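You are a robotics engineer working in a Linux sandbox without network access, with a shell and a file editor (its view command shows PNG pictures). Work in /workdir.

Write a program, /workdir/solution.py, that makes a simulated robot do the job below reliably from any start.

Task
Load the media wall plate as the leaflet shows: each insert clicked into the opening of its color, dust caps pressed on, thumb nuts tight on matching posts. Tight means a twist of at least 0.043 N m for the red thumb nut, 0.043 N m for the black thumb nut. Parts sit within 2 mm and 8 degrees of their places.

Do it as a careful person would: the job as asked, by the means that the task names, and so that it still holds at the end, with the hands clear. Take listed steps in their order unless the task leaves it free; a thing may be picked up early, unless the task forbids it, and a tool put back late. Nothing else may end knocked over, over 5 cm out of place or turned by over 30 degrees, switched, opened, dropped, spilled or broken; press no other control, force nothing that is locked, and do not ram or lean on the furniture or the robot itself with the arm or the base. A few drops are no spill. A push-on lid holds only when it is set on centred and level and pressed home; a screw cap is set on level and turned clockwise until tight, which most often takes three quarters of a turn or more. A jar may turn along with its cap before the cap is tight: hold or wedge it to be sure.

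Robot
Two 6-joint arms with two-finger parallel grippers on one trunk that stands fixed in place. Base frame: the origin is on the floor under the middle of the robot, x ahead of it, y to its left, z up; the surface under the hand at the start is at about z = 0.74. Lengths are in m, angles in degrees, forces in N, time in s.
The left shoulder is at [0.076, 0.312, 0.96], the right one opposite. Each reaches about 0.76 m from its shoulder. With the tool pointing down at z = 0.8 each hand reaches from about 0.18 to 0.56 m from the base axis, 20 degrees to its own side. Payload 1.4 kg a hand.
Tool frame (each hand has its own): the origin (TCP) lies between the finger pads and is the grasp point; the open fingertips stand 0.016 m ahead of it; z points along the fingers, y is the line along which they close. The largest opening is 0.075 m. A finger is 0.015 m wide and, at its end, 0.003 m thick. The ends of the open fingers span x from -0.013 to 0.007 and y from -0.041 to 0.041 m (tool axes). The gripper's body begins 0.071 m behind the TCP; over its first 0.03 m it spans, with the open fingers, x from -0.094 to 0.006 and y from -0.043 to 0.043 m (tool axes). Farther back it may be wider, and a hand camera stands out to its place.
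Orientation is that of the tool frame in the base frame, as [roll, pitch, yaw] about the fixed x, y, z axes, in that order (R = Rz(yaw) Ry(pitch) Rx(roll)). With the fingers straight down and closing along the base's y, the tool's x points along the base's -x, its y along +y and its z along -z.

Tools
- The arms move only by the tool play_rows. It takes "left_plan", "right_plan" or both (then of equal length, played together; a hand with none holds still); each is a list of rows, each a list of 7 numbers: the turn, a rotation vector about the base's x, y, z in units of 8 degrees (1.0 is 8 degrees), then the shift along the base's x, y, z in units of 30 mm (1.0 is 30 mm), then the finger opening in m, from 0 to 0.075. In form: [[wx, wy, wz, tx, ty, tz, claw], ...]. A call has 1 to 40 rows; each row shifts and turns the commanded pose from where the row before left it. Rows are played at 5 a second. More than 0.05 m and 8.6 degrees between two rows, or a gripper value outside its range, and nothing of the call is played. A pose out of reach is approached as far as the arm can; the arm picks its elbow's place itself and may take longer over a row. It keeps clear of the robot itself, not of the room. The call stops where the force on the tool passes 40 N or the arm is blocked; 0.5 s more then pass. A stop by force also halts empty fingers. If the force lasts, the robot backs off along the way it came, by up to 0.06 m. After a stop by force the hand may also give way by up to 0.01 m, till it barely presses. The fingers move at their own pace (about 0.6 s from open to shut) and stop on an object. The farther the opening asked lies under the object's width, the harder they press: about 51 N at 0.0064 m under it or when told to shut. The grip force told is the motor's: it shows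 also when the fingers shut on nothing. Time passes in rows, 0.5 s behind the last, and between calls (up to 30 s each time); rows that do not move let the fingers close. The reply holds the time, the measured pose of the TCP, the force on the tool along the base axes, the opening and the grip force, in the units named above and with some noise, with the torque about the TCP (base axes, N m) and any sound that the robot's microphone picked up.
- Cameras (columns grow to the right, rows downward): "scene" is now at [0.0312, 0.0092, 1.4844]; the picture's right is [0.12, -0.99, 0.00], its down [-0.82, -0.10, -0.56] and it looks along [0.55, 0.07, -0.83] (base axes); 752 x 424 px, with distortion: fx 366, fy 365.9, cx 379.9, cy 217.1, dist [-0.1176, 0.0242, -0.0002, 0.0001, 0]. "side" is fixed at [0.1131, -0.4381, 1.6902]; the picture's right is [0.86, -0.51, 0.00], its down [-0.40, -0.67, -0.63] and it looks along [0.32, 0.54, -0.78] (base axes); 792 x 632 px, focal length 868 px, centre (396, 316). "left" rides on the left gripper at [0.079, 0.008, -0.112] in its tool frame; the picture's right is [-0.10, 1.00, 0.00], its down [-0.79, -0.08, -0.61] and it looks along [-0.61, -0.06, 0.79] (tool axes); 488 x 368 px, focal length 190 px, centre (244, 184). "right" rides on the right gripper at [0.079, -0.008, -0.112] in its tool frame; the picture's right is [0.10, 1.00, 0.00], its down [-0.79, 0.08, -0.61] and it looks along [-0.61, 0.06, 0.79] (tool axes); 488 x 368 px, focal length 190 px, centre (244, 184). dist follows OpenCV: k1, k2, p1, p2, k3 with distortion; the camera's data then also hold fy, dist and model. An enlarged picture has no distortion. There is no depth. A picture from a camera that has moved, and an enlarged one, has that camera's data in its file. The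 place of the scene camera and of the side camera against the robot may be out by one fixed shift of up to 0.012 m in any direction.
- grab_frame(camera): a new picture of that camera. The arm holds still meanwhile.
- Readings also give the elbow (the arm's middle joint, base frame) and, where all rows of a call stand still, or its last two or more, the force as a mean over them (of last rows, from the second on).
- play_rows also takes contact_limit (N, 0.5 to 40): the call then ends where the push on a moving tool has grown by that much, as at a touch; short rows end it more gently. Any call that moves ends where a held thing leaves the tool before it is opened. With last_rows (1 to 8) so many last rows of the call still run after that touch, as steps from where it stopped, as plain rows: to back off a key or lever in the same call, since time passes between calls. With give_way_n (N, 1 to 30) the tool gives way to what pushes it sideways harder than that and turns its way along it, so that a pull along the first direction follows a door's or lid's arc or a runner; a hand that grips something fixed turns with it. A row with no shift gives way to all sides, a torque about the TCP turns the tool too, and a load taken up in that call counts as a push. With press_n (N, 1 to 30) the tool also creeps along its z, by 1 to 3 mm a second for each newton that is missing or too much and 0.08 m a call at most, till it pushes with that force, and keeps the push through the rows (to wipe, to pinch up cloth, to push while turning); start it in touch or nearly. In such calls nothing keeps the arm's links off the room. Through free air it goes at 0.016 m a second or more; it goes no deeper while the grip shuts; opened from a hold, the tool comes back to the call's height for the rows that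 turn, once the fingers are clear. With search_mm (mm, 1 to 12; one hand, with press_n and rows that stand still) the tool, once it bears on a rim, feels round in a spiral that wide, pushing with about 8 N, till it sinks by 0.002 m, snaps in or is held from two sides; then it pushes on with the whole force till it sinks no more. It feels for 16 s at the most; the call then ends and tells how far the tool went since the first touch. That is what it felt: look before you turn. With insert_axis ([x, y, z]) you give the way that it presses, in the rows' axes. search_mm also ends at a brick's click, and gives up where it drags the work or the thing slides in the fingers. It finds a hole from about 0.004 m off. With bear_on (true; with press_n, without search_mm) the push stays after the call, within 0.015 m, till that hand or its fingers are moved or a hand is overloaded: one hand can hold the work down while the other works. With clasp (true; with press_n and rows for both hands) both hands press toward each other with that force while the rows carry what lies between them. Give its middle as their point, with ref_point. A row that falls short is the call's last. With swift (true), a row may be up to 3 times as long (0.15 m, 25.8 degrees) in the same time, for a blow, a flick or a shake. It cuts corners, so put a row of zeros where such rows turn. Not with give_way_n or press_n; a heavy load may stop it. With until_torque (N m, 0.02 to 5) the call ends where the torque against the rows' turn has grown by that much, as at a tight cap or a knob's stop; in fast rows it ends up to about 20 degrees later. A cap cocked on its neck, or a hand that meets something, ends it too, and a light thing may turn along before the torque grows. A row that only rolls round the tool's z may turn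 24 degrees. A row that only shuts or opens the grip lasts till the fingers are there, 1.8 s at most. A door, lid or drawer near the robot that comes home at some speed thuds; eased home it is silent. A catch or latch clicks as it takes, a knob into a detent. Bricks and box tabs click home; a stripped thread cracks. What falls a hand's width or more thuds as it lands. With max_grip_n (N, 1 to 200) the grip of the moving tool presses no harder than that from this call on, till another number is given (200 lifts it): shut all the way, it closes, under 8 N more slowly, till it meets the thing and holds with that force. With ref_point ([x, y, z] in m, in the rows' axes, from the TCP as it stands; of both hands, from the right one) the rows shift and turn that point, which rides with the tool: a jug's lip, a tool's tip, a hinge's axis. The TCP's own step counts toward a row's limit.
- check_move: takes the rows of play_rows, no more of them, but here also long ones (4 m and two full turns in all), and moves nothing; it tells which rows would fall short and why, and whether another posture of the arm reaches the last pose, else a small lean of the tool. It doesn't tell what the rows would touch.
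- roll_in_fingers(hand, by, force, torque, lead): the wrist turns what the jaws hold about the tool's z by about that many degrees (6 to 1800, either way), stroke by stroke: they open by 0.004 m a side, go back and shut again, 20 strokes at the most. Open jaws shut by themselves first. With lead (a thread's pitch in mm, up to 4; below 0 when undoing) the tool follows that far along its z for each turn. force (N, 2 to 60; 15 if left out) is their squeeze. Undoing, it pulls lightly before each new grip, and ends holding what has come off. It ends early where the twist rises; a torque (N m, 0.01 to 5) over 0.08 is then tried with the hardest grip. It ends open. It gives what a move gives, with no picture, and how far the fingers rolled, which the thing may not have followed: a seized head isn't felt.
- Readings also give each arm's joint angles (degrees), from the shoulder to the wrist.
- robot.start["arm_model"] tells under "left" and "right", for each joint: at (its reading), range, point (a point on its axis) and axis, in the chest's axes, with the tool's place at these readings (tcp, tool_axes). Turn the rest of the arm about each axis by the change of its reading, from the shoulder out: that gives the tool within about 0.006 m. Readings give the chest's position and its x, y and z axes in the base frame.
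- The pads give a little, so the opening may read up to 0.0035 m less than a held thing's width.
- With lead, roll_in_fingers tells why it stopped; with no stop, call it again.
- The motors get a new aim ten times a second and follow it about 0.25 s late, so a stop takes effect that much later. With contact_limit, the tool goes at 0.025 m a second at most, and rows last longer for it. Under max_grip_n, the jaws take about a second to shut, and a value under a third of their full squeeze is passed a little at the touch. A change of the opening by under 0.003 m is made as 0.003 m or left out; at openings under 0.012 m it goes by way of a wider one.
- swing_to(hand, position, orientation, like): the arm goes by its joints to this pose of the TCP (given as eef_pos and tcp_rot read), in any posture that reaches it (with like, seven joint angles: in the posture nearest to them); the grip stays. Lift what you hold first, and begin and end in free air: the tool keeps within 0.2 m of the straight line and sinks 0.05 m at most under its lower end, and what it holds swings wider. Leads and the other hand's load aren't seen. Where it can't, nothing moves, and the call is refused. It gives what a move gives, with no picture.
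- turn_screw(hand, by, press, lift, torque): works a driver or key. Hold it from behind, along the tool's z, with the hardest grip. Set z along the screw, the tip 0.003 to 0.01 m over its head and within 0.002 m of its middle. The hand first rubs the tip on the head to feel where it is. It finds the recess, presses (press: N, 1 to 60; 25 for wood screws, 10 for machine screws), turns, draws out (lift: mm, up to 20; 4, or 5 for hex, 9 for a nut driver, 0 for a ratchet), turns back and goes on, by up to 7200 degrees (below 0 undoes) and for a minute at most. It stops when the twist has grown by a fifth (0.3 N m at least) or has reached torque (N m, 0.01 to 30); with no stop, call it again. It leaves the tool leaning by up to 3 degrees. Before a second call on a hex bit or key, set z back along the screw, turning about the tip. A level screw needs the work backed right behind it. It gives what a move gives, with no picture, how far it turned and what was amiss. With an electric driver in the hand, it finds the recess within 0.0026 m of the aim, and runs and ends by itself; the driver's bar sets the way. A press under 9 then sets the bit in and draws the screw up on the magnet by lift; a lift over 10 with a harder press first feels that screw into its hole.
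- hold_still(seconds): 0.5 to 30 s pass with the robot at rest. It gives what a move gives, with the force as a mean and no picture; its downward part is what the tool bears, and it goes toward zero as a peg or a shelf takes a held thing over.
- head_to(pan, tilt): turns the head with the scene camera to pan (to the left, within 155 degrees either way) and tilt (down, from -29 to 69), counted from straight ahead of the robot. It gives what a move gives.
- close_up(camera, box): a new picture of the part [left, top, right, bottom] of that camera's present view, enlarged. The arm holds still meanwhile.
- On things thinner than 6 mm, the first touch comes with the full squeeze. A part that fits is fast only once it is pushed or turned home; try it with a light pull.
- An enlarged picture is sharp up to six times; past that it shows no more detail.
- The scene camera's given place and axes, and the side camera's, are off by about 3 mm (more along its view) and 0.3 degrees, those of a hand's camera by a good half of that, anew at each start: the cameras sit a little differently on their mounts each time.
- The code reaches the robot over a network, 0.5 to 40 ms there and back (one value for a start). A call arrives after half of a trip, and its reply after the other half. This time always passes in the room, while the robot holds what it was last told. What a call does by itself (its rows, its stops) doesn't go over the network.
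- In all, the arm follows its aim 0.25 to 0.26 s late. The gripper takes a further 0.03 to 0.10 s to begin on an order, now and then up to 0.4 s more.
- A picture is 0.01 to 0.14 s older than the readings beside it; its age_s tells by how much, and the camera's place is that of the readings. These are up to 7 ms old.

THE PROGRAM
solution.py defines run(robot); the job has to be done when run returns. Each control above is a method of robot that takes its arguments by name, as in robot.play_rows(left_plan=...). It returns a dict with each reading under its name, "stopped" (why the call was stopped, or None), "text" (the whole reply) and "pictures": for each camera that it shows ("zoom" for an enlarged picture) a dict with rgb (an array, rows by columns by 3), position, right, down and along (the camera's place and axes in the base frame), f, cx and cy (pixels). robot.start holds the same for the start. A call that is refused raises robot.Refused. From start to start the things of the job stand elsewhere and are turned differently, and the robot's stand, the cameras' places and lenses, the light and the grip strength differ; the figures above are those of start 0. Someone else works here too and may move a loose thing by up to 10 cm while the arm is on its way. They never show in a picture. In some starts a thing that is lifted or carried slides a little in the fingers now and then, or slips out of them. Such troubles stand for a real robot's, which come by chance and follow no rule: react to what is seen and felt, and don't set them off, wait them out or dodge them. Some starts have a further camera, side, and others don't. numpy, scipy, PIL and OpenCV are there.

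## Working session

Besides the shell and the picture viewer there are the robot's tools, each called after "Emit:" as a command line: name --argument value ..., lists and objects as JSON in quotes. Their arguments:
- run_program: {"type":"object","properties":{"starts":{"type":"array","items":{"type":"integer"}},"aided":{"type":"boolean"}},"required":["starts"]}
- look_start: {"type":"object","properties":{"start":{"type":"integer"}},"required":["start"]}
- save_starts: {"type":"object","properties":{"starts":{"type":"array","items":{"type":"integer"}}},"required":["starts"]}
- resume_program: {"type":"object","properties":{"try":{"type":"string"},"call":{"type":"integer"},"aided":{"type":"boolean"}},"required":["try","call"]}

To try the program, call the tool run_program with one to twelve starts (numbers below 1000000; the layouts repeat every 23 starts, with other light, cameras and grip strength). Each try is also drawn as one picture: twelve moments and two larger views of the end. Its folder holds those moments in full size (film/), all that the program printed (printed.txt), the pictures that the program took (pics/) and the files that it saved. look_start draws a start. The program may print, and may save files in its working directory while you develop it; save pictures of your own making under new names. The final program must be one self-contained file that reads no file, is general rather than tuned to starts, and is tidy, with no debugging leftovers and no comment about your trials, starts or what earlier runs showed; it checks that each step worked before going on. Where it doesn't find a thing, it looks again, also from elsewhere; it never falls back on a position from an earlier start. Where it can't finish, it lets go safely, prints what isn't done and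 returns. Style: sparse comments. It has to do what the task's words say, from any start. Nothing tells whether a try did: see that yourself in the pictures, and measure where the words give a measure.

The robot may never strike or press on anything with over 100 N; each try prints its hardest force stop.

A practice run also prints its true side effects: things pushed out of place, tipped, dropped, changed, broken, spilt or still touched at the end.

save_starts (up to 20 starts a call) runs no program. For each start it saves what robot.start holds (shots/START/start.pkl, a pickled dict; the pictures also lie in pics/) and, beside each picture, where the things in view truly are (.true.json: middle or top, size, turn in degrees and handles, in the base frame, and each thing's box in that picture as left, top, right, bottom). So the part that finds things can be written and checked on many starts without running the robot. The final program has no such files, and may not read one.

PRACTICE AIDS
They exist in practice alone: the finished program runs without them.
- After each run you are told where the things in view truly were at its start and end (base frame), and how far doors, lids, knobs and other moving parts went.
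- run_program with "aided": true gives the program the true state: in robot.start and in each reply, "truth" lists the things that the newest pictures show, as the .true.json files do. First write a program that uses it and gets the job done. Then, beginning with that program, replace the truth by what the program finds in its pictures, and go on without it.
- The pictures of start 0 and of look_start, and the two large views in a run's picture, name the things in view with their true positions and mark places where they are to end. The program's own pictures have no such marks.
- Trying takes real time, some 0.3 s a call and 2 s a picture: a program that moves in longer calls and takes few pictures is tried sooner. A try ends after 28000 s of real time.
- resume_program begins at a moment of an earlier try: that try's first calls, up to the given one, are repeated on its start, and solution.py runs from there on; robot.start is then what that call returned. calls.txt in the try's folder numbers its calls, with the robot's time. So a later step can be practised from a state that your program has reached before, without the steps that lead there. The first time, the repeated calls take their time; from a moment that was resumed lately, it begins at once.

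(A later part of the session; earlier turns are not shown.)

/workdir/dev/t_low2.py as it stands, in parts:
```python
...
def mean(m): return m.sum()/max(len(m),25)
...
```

View /workdir/runs/032_start57/film.png

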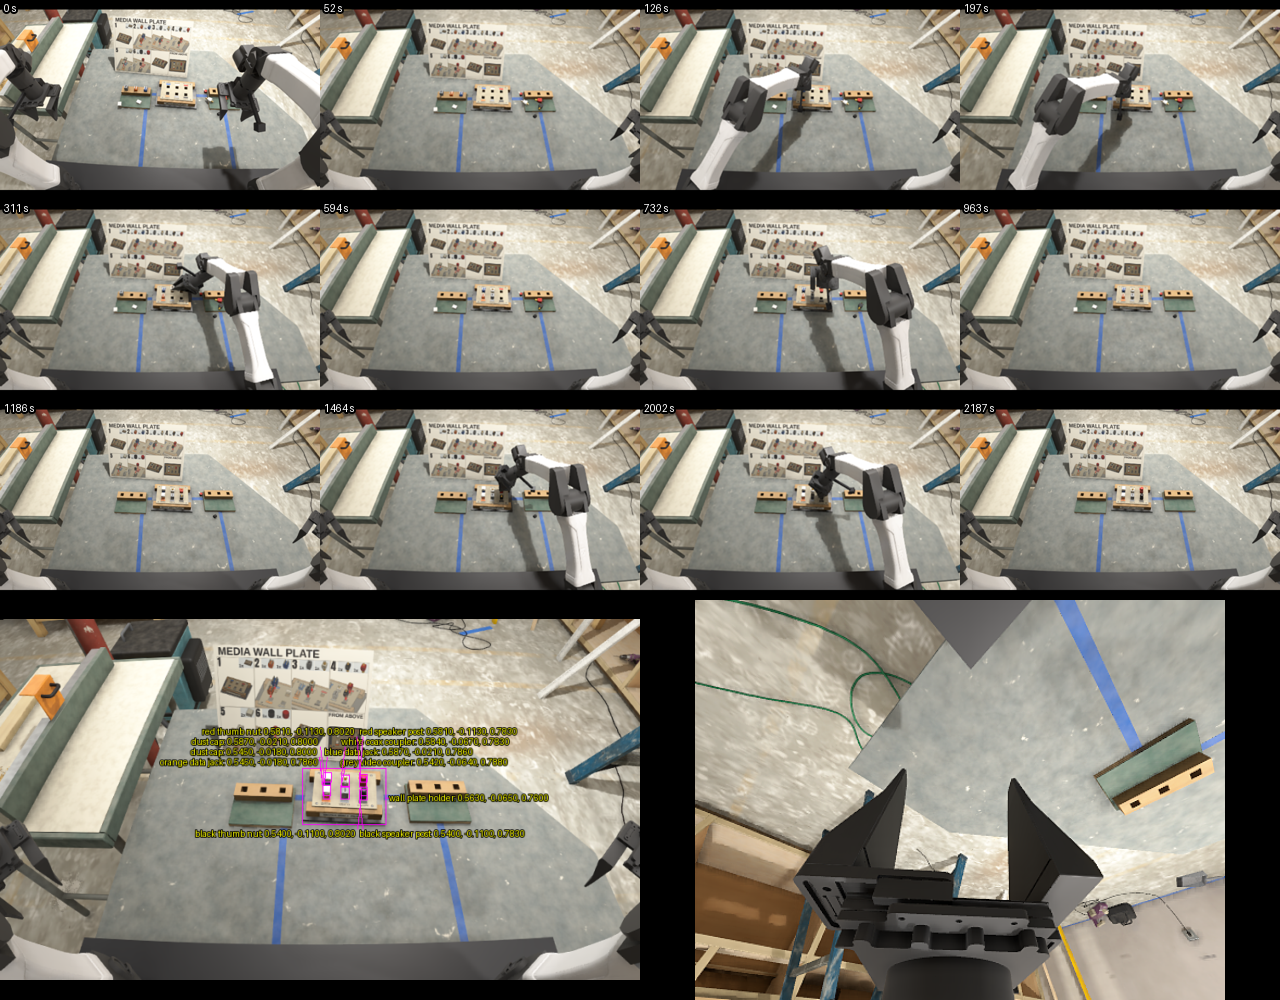

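```bash
cd /workdir && for s in 49 57 50; do echo == $s; grep -n -B7 -A3 'TROUBLE' runs/032_start$s/out.txt | cut -c1-190; done; grep -n -B4 -A6 'force on the tool' runs/032_start57/out.txt | cut -c1-200
```

```text
== 49
246-   sight 0.55 152  [ 0.1 -0.   0.4  1.7  1.7 -2.6] depth -3.2
247-#108   sight 0.61 168  [ 0.3 -0.   0.5  1.5 -0.4  0.2] depth -0.5
248-#109   sight 0.61 175  [ 0.1 -0.1 -1.2 -1.2  0.1 -1.4] depth -0.6
249-#110   gripped [-0.1  0.1  0.2  0.5 -0.1 -0.3] gap 16.0 of 16.8 [-0.2  0.5  2.5]
250-   sight 0.58 159  [ 0.4  0.4 -0.6  0.1  0.4  0.3] depth 0.2
251-#111   to 0/60/1 [535.2 -38.  782.4] True
252-      > stopped in row 9 (left hand): the held thing left the tool; the commanded pose is now the measured one
253:   TROUBLE stopped in row 9 (left hand): the held thing left the tool; the commanded pose is now the measured one
254-black speaker post 733
255-survey holder [555.9   7.9 780. ] boards [ 556.  -206.6] [551.9 270.3] leaflet True
256-#112   inspect [122, 45, 22, 21, 19] 122 True [ 1.6 -0.3 -0.1  1.   0.5 -4.5] err [-1.8 -4.6  1.2] tilt 92/90
--
359-   sight 0.56 149 odds 60 [-1.  -0.9  0.1 -0.4  2.6 -0.8] depth -0.6
360-#165   sight 0.54 146 odds 113 [ 0.1 -0.8  0.1  0.5 -0.1 -0.2] depth -0.4
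361-#166   sight 0.58 171 odds 166 [ 0.2 -0.3 -0.1  0.4 -1.5  0.1] depth 0.0
362-#167   gripped [ 0.3  0.4  0.   0.3 -0.3  0.6] gap 22.8 of 23.2 [ 0.1 -0.1  1.1]
363-   sight 0.51 128 odds 224 [ 0.3  0.3 -0.2 -2.7 -2.3 -5.3] depth -3.0
364-#168   to 90/-60/0 [534.8  53.9 799.8] True
365-      > stopped in row 4 (left hand): the held thing left the tool; the commanded pose is now the measured one
366:   TROUBLE stopped in row 4 (left hand): the held thing left the tool; the commanded pose is now the measured one
367-dust cap 1091
368-survey holder [555.9   7.9 780. ] boards [ 556.  -206.6] [551.9 270.3] leaflet True
369-   register 2 0.74 [ 0.5  0.2  0.1 -1.2  0.7 -0.4]
== 57
269-   sight 0.46 148  [ 0.4 -0.6  0.5 -4.7 -1.9  4.1] depth 5.6
270-#117   sight 0.44 132  [-0.9  0.3 -0.   0.9  1.2  0.2] depth -0.1
271-#118   sight 0.44 136  [-0.3 -0.   0.  -0.   0.1  0.1] depth 0.1
272-#119   gripped [ 0.3  0.  -0.5  1.8 -1.4  0.9] gap 20.3 of 21.5 [-0.5  0.4  2. ]
273-   sight 0.47 99  [ 0.1  0.5 -0.3 -0.3  0.3  0.4] depth 0.5
274-#120   to 120/10/0 [ 390.  -200.   748.4] False
275-      > stopped in row 39 (right hand): the held thing left the tool; the commanded pose is now the measured one
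276:   TROUBLE stopped in row 39 (right hand): the held thing left the tool; the commanded pose is now the measured one
277-black speaker post 800
278-survey holder [571.2 -54.  780. ] boards [ 551.7 -299.1] [540.1 157.5] leaflet True
279-   register 1 0.62 [-0.4 -0.2  0.4  0.  -3.9 -8.2]
--
401-   push 20 True [ 0.7  0.3 -1.1  0.6  2.4 -0. ] [-1.1 -1.6  5.9]
402-red thumb nut 1145
403-   register 1 0.76 [-0.2 -0.4  0.4 -1.4  0.7 -0.7]
404-#178#179   inspect [80, 79, 73, 70, 69] 80 True [ 0.9 90.  -0.8 -5.   0.4  8.9] err [ 2.4  0.1 -0.9] tilt 90/0
405-   odds -22
406-   grasp right 95/-1/-14 w 18.0 spare 3 cost 1.61 (np.float64(6.928518565979256), np.float64(2.607047218548906)) 
407-   sight 0.18 3 odds 22 [-0.7 -1.1 -1.8 -4.2  4.  -1.3] depth 1.0
408:#180   TROUBLE it is not where it should be
409-red thumb nut 1174
410-survey holder [571.2 -54.  780. ] boards [ 551.7 -299.1] [540.1 157.5] leaflet True
411-   register 1 0.72 [-0.2 -0.4  0.5 -1.4  0.4 -0.9]
== 50
196-#82#83   inspect [188, 185, 185, 153, 153] 188 True [ 0.4 -0.3 -1.7 -0.5 -0.  -0.4] err [-0.9 -0.4 -0.2] tilt 90/90
197-   grasp right 4/50/0 w 46.9 spare 5 cost 2.78 exact 
198-   sight 0.66 164  [ 0.4 -0.1  0.1 -0.3  0.7 -2.4] depth -2.0
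199-#84   sight 0.6 148  [ 0.4  0.1  0.4  0.2  0.3 -0.9] depth -0.9
200-#85   sight 0.59 132  [ 0.1  0.2 -0.   1.5  0.2 -0.1] depth -0.8
201-#86   gripped [-0.2  1.   0.3  1.5 -0.3 -0.7] gap 46.1 of 46.9 [-1.2 -0.5  1.9]
202-   sight 0.2 -69  [ 0.7 -1.4  0.6  0.3 -2.  -1.1] depth -1.1
203:#87   TROUBLE it is not where it should be
204-red speaker post 573
205-survey holder [562.3 -66.  780. ] boards [ 537.9 -303.7] [546.2 146.8] leaflet True
206-   register 1 0.74 [-0.3  0.9  0.  -1.6  0.5  0.1]
89-   push 14 False [-1.2 -0.4  0.3  0.1 -0.7  4. ] [-2.1  0.8  4.5]
90-   push 17 False [-1.4 -0.5  0.2  1.2 -1.1  3.4] [-3.6  2.5  0.9]
91-   push 20 False [-1.2 -0.3  0.5 -1.6  0.1  2.9] [-1.8  0.7  6. ]
92-   push 23 False [-1.5 -0.4  0.1  1.  -0.9  2.6] [-0.9  0.4  5. ]
93:      > heard: snap stopped in row 6 (left hand): the force on the tool passed its limit at 40 N (the readings are from after the stop); the commanded pose is now the mea
94-   push 26 True [-1.8 -0.1  0.3  0.3 -0.7 -1.2] [-0.7 -0.9  2.6]
95-white coax coupler 240
96-   register 0 0.56 [ 0.3  0.6  1.4 -0.4 -1.2  0.7]
97-#30   register 1 0.59 [-0.  -0.1 -0.7 -2.2  2.8 -0.9]
98-#31#32   inspect [151, 150, 131, 67, 57] 151 True [-1.3 -0.5  0.8 -0.6  2.  -1.7] err [-0.6  2.7 -0.3] tilt 90/90
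99-   grasp right 55/50/0 w 21.5 spare 5 cost 2.54 exact 
```

```bash
cd /workdir && for s in 46 47 48 49 50 51 52 53 54 55 56 57; do echo == $s; python3 - <<E
import re
L=[re.sub(r'^(#\d+)+','',l) for l in open('runs/032_start$s/out.txt')]
cur=None;S={}
for l in L:
    if re.match(r'(red|black) thumb nut',l): cur=l.split()[0]
    m=re.match(r'   stroke (\d+) \[(.*?)\]',l)
    if m and cur: S.setdefault(cur,[]).append((m.group(1),m.group(2).replace('.','').split()))
for k,v in S.items(): print(k,len(v),' '.join(a+':'+','.join(b) for a,b in v[-9:]))
E
done
```

```text
== 46
red 25 18:2 18:3 18:2 18:7 30:1,3,7 30:1,3,3 30:3,9,7 30:4,7,33 38:0,13,27
black 27 18:4 18:6 18:5 18:7 18:5 18:6 30:4,5,31 30:6,23 30:6,16,28
== 47
red 28 18:2 30:-1,5,6 30:2,6,5 30:4,3,5 30:4,4,5 38:0,5,11 38:22 38:20 38:21
black 21 18:-1 18:2 18:6 18:1 30:5,1,1 30:2,5,4 30:8,2,2 30:2,13,27 38:21
== 48
red 25 18:5 18:7 18:5 18:5 30:3,3,4 30:-1,2,5 30:8,25 30:18 38:18
black 25 18:5 18:3 18:4 30:3,1,5 30:3,2,5 30:3,8,9 30:29 38:31 38:31
== 49
red 26 18:1 18:3 18:3 30:6,9,2 30:-1,4,4 30:5,3,7 30:4,4,30 38:6,20 38:8,29
black 23 18:6 18:6 30:4,4,5 30:5,4,2 30:2,6,4 30:3,5,3 38:3,7,21 38:16,7 38:19
== 50
red 25 30:4,4,2 30:7,5,3 30:2,2,2 30:2,6,4 38:3,3,4 38:-1,11,9 38:33 38:30 46:37
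black 23 18:0 18:2 30:4,7,4 30:7,8,5 30:6,5,2 30:3,4,3 38:3,8,17 38:35 38:38
== 51
red 23 18:4 18:6 30:8,3,3 30:4,4,0 30:5,2,4 30:2,1,2 38:9,8,22 38:26 38:24
black 24 18:7 18:4 18:3 18:3 18:5 30:2,4,2 30:2,11,26 30:14 30:22
== 52
red 26 18:1 18:7 18:3 30:3,4,5 30:4,6,1 30:3,3,4 30:3,36 38:26 38:25
black 22 18:5 18:0 18:3 30:5,7,6 30:3,5,1 30:6,6,6 30:4,3,3 38:4,28 38:14,34
== 53
red 22 18:5 18:4 18:5 30:9,3,2 30:4,3,-1 30:5,7,5 30:4,4,1 38:6,16,26 38:6,23
black 22 18:4 18:7 18:7 30:6,-2,9 30:5,7,0 30:3,4,6 30:10,32 38:34 38:26
== 54
red 34 30:3,4,5 30:10,5,7 30:4,7,7 38:8,5,4 38:5,2,6 38:5,4,8 0: 46:15,44 46:16,42
black 25 18:2 18:3 18:6 18:4 30:2,5,4 30:6,4,5 30:0,4,18 30:30 38:41
== 55
red 23 18:3 18:6 30:6,6,3 30:5,6,7 30:4,9,7 30:7,2,3 38:7,11,46 38:31 38:30
black 22 18:-1 18:6 18:3 30:6,2,4 30:6,4,2 30:2,4,1 30:8,29 38:22 38:24
== 56
red 24 18:3 18:3 18:6 18:3 18:5 30:3,6,4 30:2,9,24 30:18 30:22
black 24 18:2 30:4,0,2 30:5,8,6 30:4,1,4 30:1,3,2 38:8,28 38:22 0: 38:26
== 57
red 25 30:8,4,4 30:8,3,5 30:2,8,0 30:4,4,3 30:4,4,7 30:4,4,-2 30:3,1,15 30:19 38:27
black 26 18:5 18:0 18:2 30:7,4,6 30:7,6,6 30:7,5,10 30:26 38:34 38:38
```

```bash
cd /workdir && ls | head -40; ls shots 2>/dev/null | head -30; find . -iname '*leaf*' | head; sed -n '/^red speaker post 472/,/^black speaker post/p' runs/032_start53/out.txt | grep -v 'stir\|   sight\|holder' | cut -c1-170 | head -90
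```

```text
__pycache__
dev
mk.sh
pics
runs
shots
solution.py
src
src_ctx2
src_ctx4
src_ctx5
src_ctx6
src_ctx7
src_ctx8
src_ctx9
src_run032
start0
tools_list.py
0
1
10
11
12
13
14
15
16
17
18
19
2
23
24
25
26
27
28
29
3
30
31
32
33
34
35
36
37
38
red speaker post 472
   register 1 0.81 [-0.6 -0.3  0.2 -2.   2.5 -2.2]
#75#76   inspect [100, 99, 2, -6, -20] 100 True [-1.9  0.1  0.1  0.9 -0.8 -0. ] err [ 0.3 -1.8 -0.4] tilt 2/0
   grasp right 0/58/1 w 16.8 spare 5 cost 1.38 exact 
#79   gripped [-1.8 -0.4  0.4  0.3  0.5 -0.2] gap 16.3 of 16.8 [-1.6 -0.6  0.7]
#80   to -7/62/1 [554.9  77.4 782.4] True
#81   attempt 0.8 510
#83   align [ 0.7 -0.8  0. ] over 4.2 [ 0.3  0.6 -0.3] [-0.2 -0.1  0.6] true [ 0.9 -3.1 23.6] tilt 3
#85   over seat [-0.2  0.2 -0.1  1.8  0.5 14.4] [-0.5 -1.3  0.8] true [ 2.1 -3.9 14.6] tilt 2
#87   align [ 0.5 -1.1  0. ] over 4.0 [-0.2 -0.5  0.4] [1.1 0.2 0.8] true [ 1.1 -4.1 13.6] tilt 2
#89   align [ 0.6 -0.4  0. ] over 2.6 [-0.6  0.3 -0.5] [ 0.9 -0.   0.9] true [ 1.1 -4.1 11.6] tilt 2
#90   align [ 1.7 -0.7  0. ] over 3.0 [-0.5 -0.1  0.6] [ 1.1  1.2 -0.9] true [ 1.1 -4.1 12.6] tilt 2
#91   align [ 2.  -0.6  0. ] over 3.0 [-0.8  1.1 -0.3] [ 1.9  2.2 -1.2] true [ 1.1 -4.1 12.6] tilt 2
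#92   align [ 1.8 -1.1  0. ] over 3.1 [-1.2  1.   0. ] [ 2.9  2.9 -1.1] true [ 1.1 -4.1 12.6] tilt 2
#93   align [ 1.5 -1.2  0. ] over 4.8 [-1.2  1.1  0.1] [ 1.9  2.  -0.9] true [ 1.1 -4.1 13.6] tilt 2
#94   align [ 2.1 -0.8  0. ] over 5.0 [-1.1  1.1  0.4] [ 1.4  1.6 -0.9] true [ 1.1 -4.1 14.6] tilt 2
#96   over seat [-2.3  0.9  0.2  1.5  1.6  8.4] [-1.9 -1.4  4.5] true [ 2.1 -3.9  9.6] tilt 2
#98   over seat [-1.9  1.2  0.6  0.2  2.7  8.5] [ 0.1  0.1 -0.1] true [ 0.9 -3.1  9.6] tilt 2
   attempt 2.6 593
#100   align [ 4.4 -0.2  0. ] over 2.5 [-2.1  1.7  0.4] [ 2.5  2.8 -1.3] true [ 1.1 -4.1 11.6] tilt 2
#102   align [ 3.5 -0.6  0. ] over 4.2 [-2.7  2.2  0.8] [ 1.8  1.9 -1.1] true [ 0.9 -3.1 13.6] tilt 2
#103   align [ 1.1 -2.1  0. ] over 7.6 [-0.6  0.3 -0.4] [ 0.2 -0.6  0.6] true [ 2.1 -3.9 16.6] tilt 2
#104   align [ 1.7 -1.7  0. ] over 6.3 [-0.8  0.1  0.2] [ 0.1 -0.4  0.6] true [ 2.1 -3.9 15.6] tilt 2
#105   align [ 2.2 -1.2  0. ] over 5.2 [-0.9  0.7 -0.1] [-0.5 -1.1  0.9] true [ 1.1 -4.1 14.6] tilt 2
#106   align [ 2.8 -0.9  0. ] over 4.7 [-1.1  0.8  0.3] [ 1.1  1.2 -1.2] true [ 1.1 -4.1 13.6] tilt 2
#107   align [ 3.6 -0.7  0. ] over 5.3 [-1.3  1.   0.8] [ 2.1  2.3 -1.4] true [ 1.1 -4.1 14.6] tilt 2
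#109   over seat [-2.2  0.5  0.4  2.   1.3  8.3] [-2.1 -1.1  4.8] true [ 3.  -3.8  9.6] tilt 1
#111   over seat [-2.1  0.6  1.   0.6  2.3  8.4] [ 0.1 -0.1 -0.1] true [ 1.9 -3.   9.6] tilt 1
   attempt -0.8 666
#113   align [ 0.3 -0.9  0. ] over 3.5 [-1.8  1.3  0.8] [ 1.   1.1 -1. ] true [ 1.1 -4.1 12.6] tilt 2
#115   align [-0.2 -0.9  0. ] over 3.9 [-2.   1.5  0.7] [ 1.7  1.7 -0.9] true [ 1.1 -4.1 13.6] tilt 2
#116   align [0.9 0.4 0. ] over 5.3 [-1.6  1.7  1.1] [ 1.7  2.1 -0.9] true [-1.1 -3.4 14.6] tilt 2
#117   align [ 0.3 -0.7  0. ] over 5.1 [-1.8  1.4  1.1] [ 1.4  1.5 -1. ] true [-0.1 -3.2 14.6] tilt 2
#119   over seat [-2.4  1.2  1.   0.5  1.   8.3] [-2.2 -2.2  4. ] true [ 1.1 -4.1  9.6] tilt 1
#121   over seat [-3.   0.9  0.8  0.4  0.7  8.5] [-1.2 -1.6  0. ] true [ 0.9 -3.1  9.6] tilt 2
   attempt 1.6 723
#123   align [2.4 1.7 0. ] over 2.7 [-2.5  2.   0.9] [ 1.   0.9 -1.2] true [-1.1 -3.4 11.6] tilt 2
#125   align [2.1 0.7 0. ] over 3.2 [-2.3  2.   0.8] [ 1.9  2.1 -1.3] true [-0.1 -3.2 12.6] tilt 2
#126   align [ 2.  -0.2  0. ] over 3.6 [-2.5  2.   0.7] [ 2.8  2.7 -1.1] true [ 1.1 -4.1 12.6] tilt 2
#127   align [ 1.7 -0.6  0. ] over 4.3 [-2.6  1.9  0.9] [ 0.8  0.9 -1.2] true [ 0.9 -3.1 13.6] tilt 2
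#128   align [ 2.5 -0.4  0. ] over 4.7 [-2.6  2.   1.2] [ 1.5  1.5 -1.3] true [ 0.9 -3.1 14.6] tilt 2
#129   align [ 1.4 -1.   0. ] over 4.7 [-3.1  2.3  0.7] [ 1.6  1.1 -1.2] true [ 0.9 -3.1 14.6] tilt 2
#130   align [ 1.5 -0.8  0. ] over 4.8 [-3.3  2.1  1.2] [ 1.4  1.7 -1. ] true [ 0.9 -3.1 14.6] tilt 2
#132   over seat [-4.6  1.5  1.   1.8  0.6  8.2] [-1.9 -2.   3.3] true [ 1.9 -3.   9.6] tilt 2
#134   over seat [-3.9  2.4  2.  -2.3  1.2  8.3] [-0.2 -0.7 -0. ] true [-1.1 -3.4  9.6] tilt 3
   attempt 0 800
#136   align [-0.2 -1.6  0. ] over 5.6 [-0.1 -0.1 -0.9] [-0.8 -1.4  0.6] true [-0.2 -2.3 14.6] tilt 3
#138   align [0.3 1.1 0. ] over 3.6 [-0.2  0.4 -0.3] [-1.  -0.9  0.3] true [-2.  -3.5 12.6] tilt 3
#139   align [1. 1. 0.] over 2.7 [-0.2  0.3  0.3] [ 1.2  1.3 -0.9] true [-0.9 -4.4 11.6] tilt 3
#140   align [1.1 0.3 0. ] over 3.2 [-0.1 -0.   0.4] [ 1.6  2.  -1.1] true [-0.9 -4.4 12.6] tilt 3
#141   align [ 0.1 -0.5  0. ] over 3.4 [-0.4 -0.  -0. ] [ 0.8  0.  -1.2] true [ 0.1 -4.2 12.6] tilt 3
#143   over seat [-0.2  0.   0.   0.4  0.7  8.6] [-1.8 -1.3  4.2] true [ 1.1 -4.1  9.6] tilt 3
#145   over seat [-0.   0.5  0.7 -1.5  2.1  8.8] [-0.7 -0.7 -0.2] true [-1.1 -3.4  9.6] tilt 3
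   attempt 3.8 864
#147   align [ 3.6 -0.   0. ] over 3.8 [-0.8  1.3 -0.3] [ 1.5  2.2 -1.2] true [ 1.1 -4.1 13.6] tilt 2
#149   align [ 3.5 -0.3  0. ] over 7.7 [-1.6  1.3 -0.3] [ 1.7  1.5 -1.6] true [-0.1 -3.2 17.6] tilt 2
#150   align [ 3.5 -0.4  0. ] over 7.3 [-1.9  1.3  0.1] [ 1.2  1.1 -1. ] true [ 1.1 -4.1 16.6] tilt 2
#151   align [ 3.2 -0.4  0. ] over 7.5 [-2.1  1.4  0.1] [ 1.1  1.4 -0.7] true [ 1.1 -4.1 16.6] tilt 2
#152   align [ 2.8 -0.5  0. ] over 7.7 [-2.4  1.5  0.1] [ 2.1  2.  -1. ] true [ 1.1 -4.1 16.6] tilt 2
#153   align [ 2.8 -0.6  0. ] over 7.7 [-2.5  1.6  0.3] [ 2.2  1.7 -0.8] true [ 1.1 -4.1 17.6] tilt 2
#154   align [ 3.4 -0.7  0. ] over 7.8 [-2.6  1.6  0.6] [ 1.9  1.6 -0.9] true [ 1.1 -4.1 17.6] tilt 2
#156   over seat [-2.7  1.4  0.3  2.3  0.6  8.4] [-1.8 -1.4  3.9] true [ 3.  -3.8  9.6] tilt 2
#158   over seat [-2.2  1.7  0.4  0.8  1.6  8.4] [0.3 0.4 0. ] true [ 0.9 -3.1  9.6] tilt 2
   TROUBLE it did not go in
   put [-0.2  0.1 -0.   0.4  1.3  1.2] [-0.8  0.3  1.6]
red speaker post 959
#159   inspect [223, 223, 81, 68, 58] 223 True [ 0.   0.2 -0.3 -0.4  0.4  1.8] err [-1.7  1.5  1.2] tilt 90/90
   grasp right 150/-30/0 w 16.8 spare 5 cost 1.38 exact 
#162   gripped [ 0.4 -1.2  0.2  0.5 -0.4 -0.4] gap 15.8 of 16.8 [-1.  -1.4  0.6]
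#163   to -8/61/0 [554.7  77.2 782.4] True
#164   attempt 0.8 1024
#166   align [-1.6 -1.6  0. ] over 4.3 [ 0.5 -0.9 -0.8] [-0.4 -0.1  0.7] true [ 0.3  0.9 22.6] tilt 1
#168   align [-1.6 -0.9  0. ] over 4.7 [ 0.6 -0.1  0.2] [-0.6 -0.6  0.6] true [-0.8  1.7 23.6] tilt 0
#169   align [0.7 0.2 0. ] over 5.8 [ 0.1 -0.2  0.4] [0.5 0.6 0.6] true [-2.1  3.6 24.6] tilt 0
#171   over seat [ 0.9  0.7  0.3 -1.2  0.1 13.5] [-0.4 -0.3  0.7] true [ 0.2  1.9 13.6] tilt 1
#173   align [ 0.3 -2.4  0. ] over 2.7 [-0.4  0.8 -0.3] [-1.1 -1.1  0.3] true [ 0.1  2.8 11.6] tilt 1
#175   align [1.1 0.7 0. ] over 1.0 [-0.6  0.7  1.1] [ 1.1  1.7 -0.7] true [-1.8  1.6  9.6] tilt 1
#176   align [ 0.3 -0.4  0. ] over 4.0 [-0.7  0.   0.3] [ 1.7  2.  -1. ] true [-0.8  1.7 12.6] tilt 1
#178   over seat [ 0.2  0.8  0.7 -1.   1.2  7.5] [-1.3 -0.5  3.5] true [0.3 0.9 7.6] tilt 1
#180   over seat [-0.5  0.2  1.2 -0.5  1.   1.2] [-0.4 -0.6 -0.2] true [0.3 0.9 1.6] tilt 0
   can press: lever 134 lowest 6.7
red speaker post 1091
   register 0 0.75 [ 0.2 -0.2  0.2  0.9 -0.9  1.5]
#181   register 1 0.82 [ 0.  -0.  -0.2 -0.6 -1.2 -0.3]
#182#183   inspect [49, 47, 0, -1, -15] 49 True [  3.   -2.4 178.8  -0.8  -0.6  -0.7] err [-0.3 -0.3 -1.1] tilt 2/0
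   grasp left -9/29/-2 w 16.8 spare 5 cost 0.23 exact started
#186   gripped [ 1.   0.4 -0.7 -1.6 -0.8 -0.5] gap 16.2 of 16.8 [-0.2  1.   2.2]
#187   push 10 False [-1.7 -0.9  1.4 -2.9  0.4  1.5] [ 0.1 -0.5  5.2]
   push 14 False [-1.6 -0.9  1.2 -1.5  0.2  1.4] [ 1.5 -0.6  6.5]
   push 17 False [-1.6 -1.   1.1 -0.5 -0.3  1.8] [ 0.3 -0.2  6. ]
```

```bash
cd /workdir && python3 - <<'E'
import glob,re
for d in sorted(glob.glob('runs/032_*')):
    out=[];cur=None
    for l in open(d+'/out.txt'):
        l=re.sub(r'^(#\d+)+','',l)
        m=re.match(r'^((?:\w+ ){2,3})(\d+)$',l)
        if m: cur=m.group(1)
        m=re.match(r'   to (\S+) .* True',l)
        if m: out.append([cur[:3]+cur.split()[-1][:3],m.group(1).split('/')[1],0])
        if l.startswith('   attempt'): out[-1][2]+=1
    print(d[-2:],' '.join('%s/%s:%d'%tuple(o) for o in out if o[2]!=1), '| n',len(out))
E
grep -h 'left the tool' -B6 -A3 runs/032_start4[678]/out.txt runs/032_start5[0-6]/out.txt | cut -c1-170
```

```text
46 redpos/61:3 blapos/60:3 duscap/31:2 | n 10
47 blanut/50:3 | n 10
48 redpos/61:3 blapos/60:3 | n 10
49 blapos/60:0 duscap/-60:0 | n 12
50 duscap/49:2 blanut/49:3 | n 10
51  | n 10
52  | n 10
53 redpos/62:6 blapos/61:3 blanut/52:3 | n 11
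54  | n 10
55 blujac/19:3 rednut/51:3 blanut/47:3 | n 10
56 whicou/60:3 | n 10
57 whicou/-40:2 | n 10
   stroke 18 [3.] gap 14.8 [ 0.5  0.4 -0.7] [ 0.7 -0.2  1. ] 2088
   stroke 18 [5.] gap 14.0 [-0.7  0.3 -0.4] [0.5 0.1 1.9] 2101
   holder 0.53 [-0.   0.1 -0.  -0.1 -0.3 -0.2]
#246   nut 69 [ 0.  -0.  -0.  -0.1 -0.2  1.1] true [ 0.3 -1.   1.1] tilt 0
#247   stroke 30 [2. 4. 2.] gap 14.3 [0.4 0.5 1.3] [1.4 1.7 2.1] [0.8 0.7 0.4] [ 1.  -0.1  3.2] 2120
   stroke 30 [ 2. 11. 26.] gap 13.8 [ 0.1 -0.7  0. ] [0.4 0.9 0.9] [-0.5  0.3 -0.6] [ 2.1 -0.3  2. ] 2135
      > stopped in row 8 (right hand): the held thing left the tool; the commanded pose is now the measured one
   stroke 30 [14.] gap 0.0 [ 0.2 -0.2 -0. ] [3.6 4.2 1.2] 2148
   stroke 30 [22.] gap 14.8 [-0.  -0.6  0.1] [0.9 1.6 1.1] 2163
   holder 0.53 [-0.1  0.  -0.  -0.3  0.4  0.2]
```

```bash
cd /workdir && ls pics | head; ls runs/032_start46 | grep -v '^v' ; ls runs/032_start46/pics | head -12; du -sh runs; df -h /workdir | tail -1; python3 dev/pics.py runs/032_start50 2 1 86 87; python3 dev/pics.py 2>&1 | tail -1; cat dev/pics.py
```

```text
calls.txt
film
film.png
out.txt
pics
printed.txt
solution.py
000_left.json
000_left.png
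000_right.json
000_right.png
000_scene.json
000_scene.png
000_side.json
000_side.png
002_left.json
002_left.png
004_right.json
004_right.png
12G	runs
/dev/vda        252G   14G   68G  18% /
IndexError: list index out of range
import sys, glob, cv2, numpy as np
# pics.py run cols scale n n n-m ...
run, cols, scale = sys.argv[1], int(sys.argv[2]), float(sys.argv[3]); ims = []
for a in sys.argv[4:]:
    r, a = a.split(':') if ':' in a else (run, a)
    if a[0] == 'f': ims.append(cv2.resize(cv2.imread(sorted(glob.glob(f'/workdir/runs/{r}/film/*'))[int(a[1:])]), (488, 368), interpolation=cv2.INTER_AREA)); continue
    for n in range(int(a.split('-')[0]), int(a.split('-')[-1]) + 1):
        ims += [cv2.resize(cv2.imread(f), (488, 368)) for f in glob.glob(f'/workdir/runs/{r}/v{n:03d}_*.jpg')]
while len(ims) % cols: ims.append(np.zeros_like(ims[0]))
cv2.imwrite('/tmp/m.png', cv2.resize(np.vstack([np.hstack(ims[i:i + cols]) for i in range(0, len(ims), cols)]), None, fx=scale, fy=scale, interpolation=cv2.INTER_AREA))Traceback (most recent call last):
  File "/workdir/dev/pics.py", line 10, in <module>
    cv2.imwrite('/tmp/m.png', cv2.resize(np.vstack([np.hstack(ims[i:i + cols]) for i in range(0, len(ims), cols)]), None, fx=scale, fy=scale, interpolation=cv2.INTER_AREA))
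                                         ~~~~~~~~~^^^^^^^^^^^^^^^^^^^^^^^^^^^^^^^^^^^^^^^^^^^^^^^^^^^^^^^^^^^^^^^^
    return _nx.concatenate(arrs, 0, dtype=dtype, casting=casting)
           ~~~~~~~~~~~~~~~^^^^^^^^^^^^^^^^^^^^^^^^^^^^^^^^^^^^^^^
ValueError: need at least one array to concatenate
```

```bash
cd /workdir && python3 - <<'E'
import glob,re,numpy as np,collections
S=collections.defaultdict(list)
num=lambda s:[float(x) for x in s.split()]
for d in sorted(glob.glob('runs/032_*')):
    cur=None;last=None;att=None
    for l in open(d+'/out.txt'):
        l=re.sub(r'^(#\d+)+','',l)
        m=re.match(r'^((?:\w+ ){2,3})(\d+)$',l)
        if m: cur=m.group(1).split()[-1] if 'coupler' not in l else m.group(1).split()[1]
        m=re.match(r'   to (\S+) .* True',l)
        if m: yaw,tilt=map(int,m.group(1).split('/')[:2])
        if l.startswith('   attempt'): att=float(l.split()[1])
        m=re.match(r'   align \[(.*?)\] over +(\S+).*true \[(.*?)\]',l)
        if m: last=num(m.group(1)),float(m.group(2)),num(m.group(3))
        m=re.match(r'   over seat \[(.*?)\].*true \[(.*?)\]',l)
        if m and last:
            g,t=num(m.group(1)),num(m.group(2))
            if att==0.8 and not (cur in('post','coax') and last[2][2]>18):
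                # true offset along tool heading at first touch
                a=np.radians(yaw); h=np.array([np.cos(a),np.sin(a)]); tb=np.array([t[1],-t[0]])
                S[cur,'hi' if tilt>45 else 'mid' if tilt>0 else 'neg'].append((round(float(tb@h),1),round(t[2])))
            last=None
for k,v in sorted(S.items()): print(k,len(v),'mean %.1f'%np.mean([a for a,_ in v]),v)
E
```

```text
('cap', 'hi') 1 mean 3.4 [(3.4, 8)]
('cap', 'mid') 18 mean -0.2 [(-0.5, 4), (1.8, 8), (-0.6, 2), (-0.6, 3), (0.0, 5), (-0.7, 5), (-1.0, 3), (-0.2, 6), (-0.9, 2), (-1.9, 8), (-0.5, 2), (0.0, 2), (0.1, 3), (0.6, 1), (1.5, 8), (-0.1, 1), (-0.6, 8), (0.4, 7)]
('cap', 'neg') 5 mean 0.5 [(-0.1, 4), (-0.0, 4), (1.0, 7), (0.7, 4), (0.7, 7)]
('coax', 'hi') 10 mean -0.6 [(-0.4, 8), (-1.0, 8), (0.1, 5), (-1.0, 8), (-0.0, 4), (0.0, 5), (-1.0, 8), (0.3, 6), (-0.8, 5), (-2.0, 9)]
('coax', 'neg') 2 mean 1.0 [(0.8, 8), (1.1, 9)]
('jack', 'hi') 1 mean 0.4 [(0.4, 8)]
('jack', 'mid') 23 mean -0.4 [(-0.5, 8), (-1.2, 8), (-0.5, 8), (-0.6, 8), (0.0, 8), (0.7, 8), (-0.9, 8), (-0.9, 8), (-0.6, 8), (-1.1, 8), (-0.2, 8), (0.1, 8), (0.1, 8), (-0.5, 6), (-0.9, 8), (0.1, 8), (0.2, 6), (-2.1, 10), (-0.6, 8), (-0.1, 8), (-0.2, 8), (-0.4, 8), (0.5, 8)]
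('nut', 'hi') 17 mean -1.6 [(-0.9, 11), (-0.3, 6), (-1.5, 11), (-4.3, 12), (0.2, 8), (0.4, 6), (-1.3, 11), (-4.2, 13), (-0.8, 11), (-1.9, 12), (-0.5, 7), (-2.8, 12), (-0.3, 6), (-1.4, 11), (-3.0, 12), (-4.2, 12), (-1.0, 11)]
('nut', 'mid') 5 mean -0.8 [(-0.4, 11), (-2.2, 12), (-0.1, 6), (-0.8, 11), (-0.5, 11)]
('nut', 'neg') 2 mean 0.1 [(-0.0, 8), (0.2, 6)]
('post', 'hi') 18 mean -0.5 [(-0.5, 9), (-1.4, 10), (-0.5, 8), (-0.7, 9), (-0.7, 9), (-0.1, 4), (-1.1, 5), (0.6, 6), (0.6, 5), (-3.6, 10), (0.9, 8), (-1.4, 9), (-0.6, 5), (-0.7, 6), (-1.0, 6), (0.2, 7), (0.1, 5), (0.5, 8)]
('post', 'mid') 2 mean -0.6 [(-0.6, 3), (-0.6, 6)]
('post', 'neg') 5 mean 1.3 [(0.8, 9), (2.4, 10), (1.1, 9), (-0.1, 4), (2.2, 10)]
('video', 'mid') 12 mean -0.8 [(-1.1, 5), (-1.3, 6), (-0.1, 3), (-1.0, 2), (0.9, 7), (-0.1, 1), (0.0, 7), (-2.4, 8), (-0.7, 3), (-2.1, 8), (-1.3, 8), (0.0, 7)]
```

```bash
cd /workdir && sed -n 402,430p runs/032_start57/out.txt | cut -c1-170; sed -n 204,216p runs/032_start50/out.txt | cut -c1-170; ls runs/032_start46/pics | wc -l;  ls runs/032_start46/pics | sed -n 12,30p; python3 dev/pics.py 032_start50 3 0.8 86 87 88 032_start57:179-181
```

```text
red thumb nut 1145
   register 1 0.76 [-0.2 -0.4  0.4 -1.4  0.7 -0.7]
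#178#179   inspect [80, 79, 73, 70, 69] 80 True [ 0.9 90.  -0.8 -5.   0.4  8.9] err [ 2.4  0.1 -0.9] tilt 90/0
   odds -22
   grasp right 95/-1/-14 w 18.0 spare 3 cost 1.61 (np.float64(6.928518565979256), np.float64(2.607047218548906)) 
   sight 0.18 3 odds 22 [-0.7 -1.1 -1.8 -4.2  4.  -1.3] depth 1.0
#180   TROUBLE it is not where it should be
red thumb nut 1174
survey holder [571.2 -54.  780. ] boards [ 551.7 -299.1] [540.1 157.5] leaflet True
   register 1 0.72 [-0.2 -0.4  0.5 -1.4  0.4 -0.9]
#181#182   inspect [81, 81, 80, 73, 72] 81 True [ 1.5 89.6 -1.5 -5.   0.5  9. ] err [ 2.5 -0.  -1. ] tilt 90/0
   odds -18
   grasp right 83/18/-9 w 18.0 spare 3 cost 2.38 (np.float64(11.880538367950248), np.float64(1.6676393125718856)) 
   register 0 0.51 [ 0.3  0.  -0.1 -0.7  1.  -1.1]
#183   register 1 0.76 [-0.1 -0.1  0.5 -1.7 -1.   0.8]
#184   register 0 0.48 [ 0.4  0.1 -0.2 -0.4  0.9  0. ]
#185   register 1 0.73 [-0.1 -0.1 -0.2 -0.2 -0.3  0.4]
#186   register 1 0.81 [-0.  -0.2 -0.3 -0.2  1.4 -1.1]
#187   gripped [ 0.7 -0.8  0.2 -0.7 -1.7 -1.4] gap 14.0 of 18.0 [0.1 0.1 1.2]
   sight 0.31 42 odds 18 [-0.6  0.2  0.6 -3.5  1.7  0.4] depth 2.3
#188   to 108/34/-7 [390.   0. 748.] False
   put [-0.2 -0.1 -0.1 -2.3 -0.6 -3.2] [-1.2 -1.3  5. ]
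red thumb nut 1234
#189   inspect [108, 85, 73, 73, -49] 108 True [-33.1  83.4 -10.6  -8.8  -9.4   9.3] err [-3.  -3.6  0.9] tilt 0/0
   odds 31
   grasp right 32/40/0 w 16.1 spare 5 cost 0.12 exact 
   sight 0.49 86 odds 48 [-1.5 -1.6 -1.2 -5.1  4.2  2.1] depth 4.3
#190   sight 0.59 96 odds 58 [-1.8 -0.8 -2.2 -1.3  0.9  2.5] depth 2.8
#191   sight 0.6 83 odds 73 [-0.6 -0.5 -0.4 -1.4 -2.   1.9] depth 2.3
red speaker post 573
survey holder [562.3 -66.  780. ] boards [ 537.9 -303.7] [546.2 146.8] leaflet True
   register 1 0.74 [-0.3  0.9  0.  -1.6  0.5  0.1]
#88#89   inspect [-118, -148, -199] 180 True [-51.5   0.3   0.2  -0.1 -26.   65.3] err [-1.7  0.   0.3] tilt 90/90
   grasp right 124/-30/0 w 46.9 spare 5 cost 2.69 exact 
   sight 0.6 175  [ 0.4 -0.6  0.3 -0.3  1.6 -2.3] depth -1.6
#90   sight 0.62 184  [-0.4 -0.3  0.1  0.1 -0.2 -0.7] depth -0.7
#91   sight 0.64 188  [-0.6  0.2 -0.   1.8  1.6  0.8] depth -0.1
#92   gripped [-0.3 -1.5  0.1  0.8 -0.2 -0. ] gap 46.1 of 46.9 [-1.6 -0.5  2.2]
   sight 0.67 181  [-0.5  1.1 -0.9 -0.   0.6  0.7] depth 0.6
#93   to -1/43/1 [ 390.  -100.   752.6] False
   put [ 0.6  0.9 -0.7  2.2 -2.7 -4.4] [-7.2 -3.6 10.8]
red speaker post 634
620
004_right.png
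011_scene.json
011_scene.png
012_zoom.json
012_zoom.png
013_zoom.json
013_zoom.png
014_zoom.json
014_zoom.png
015_zoom.json
015_zoom.png
016_zoom.json
016_zoom.png
017_zoom.json
017_zoom.png
018_zoom.json
018_zoom.png
019_zoom.json
019_zoom.png
```

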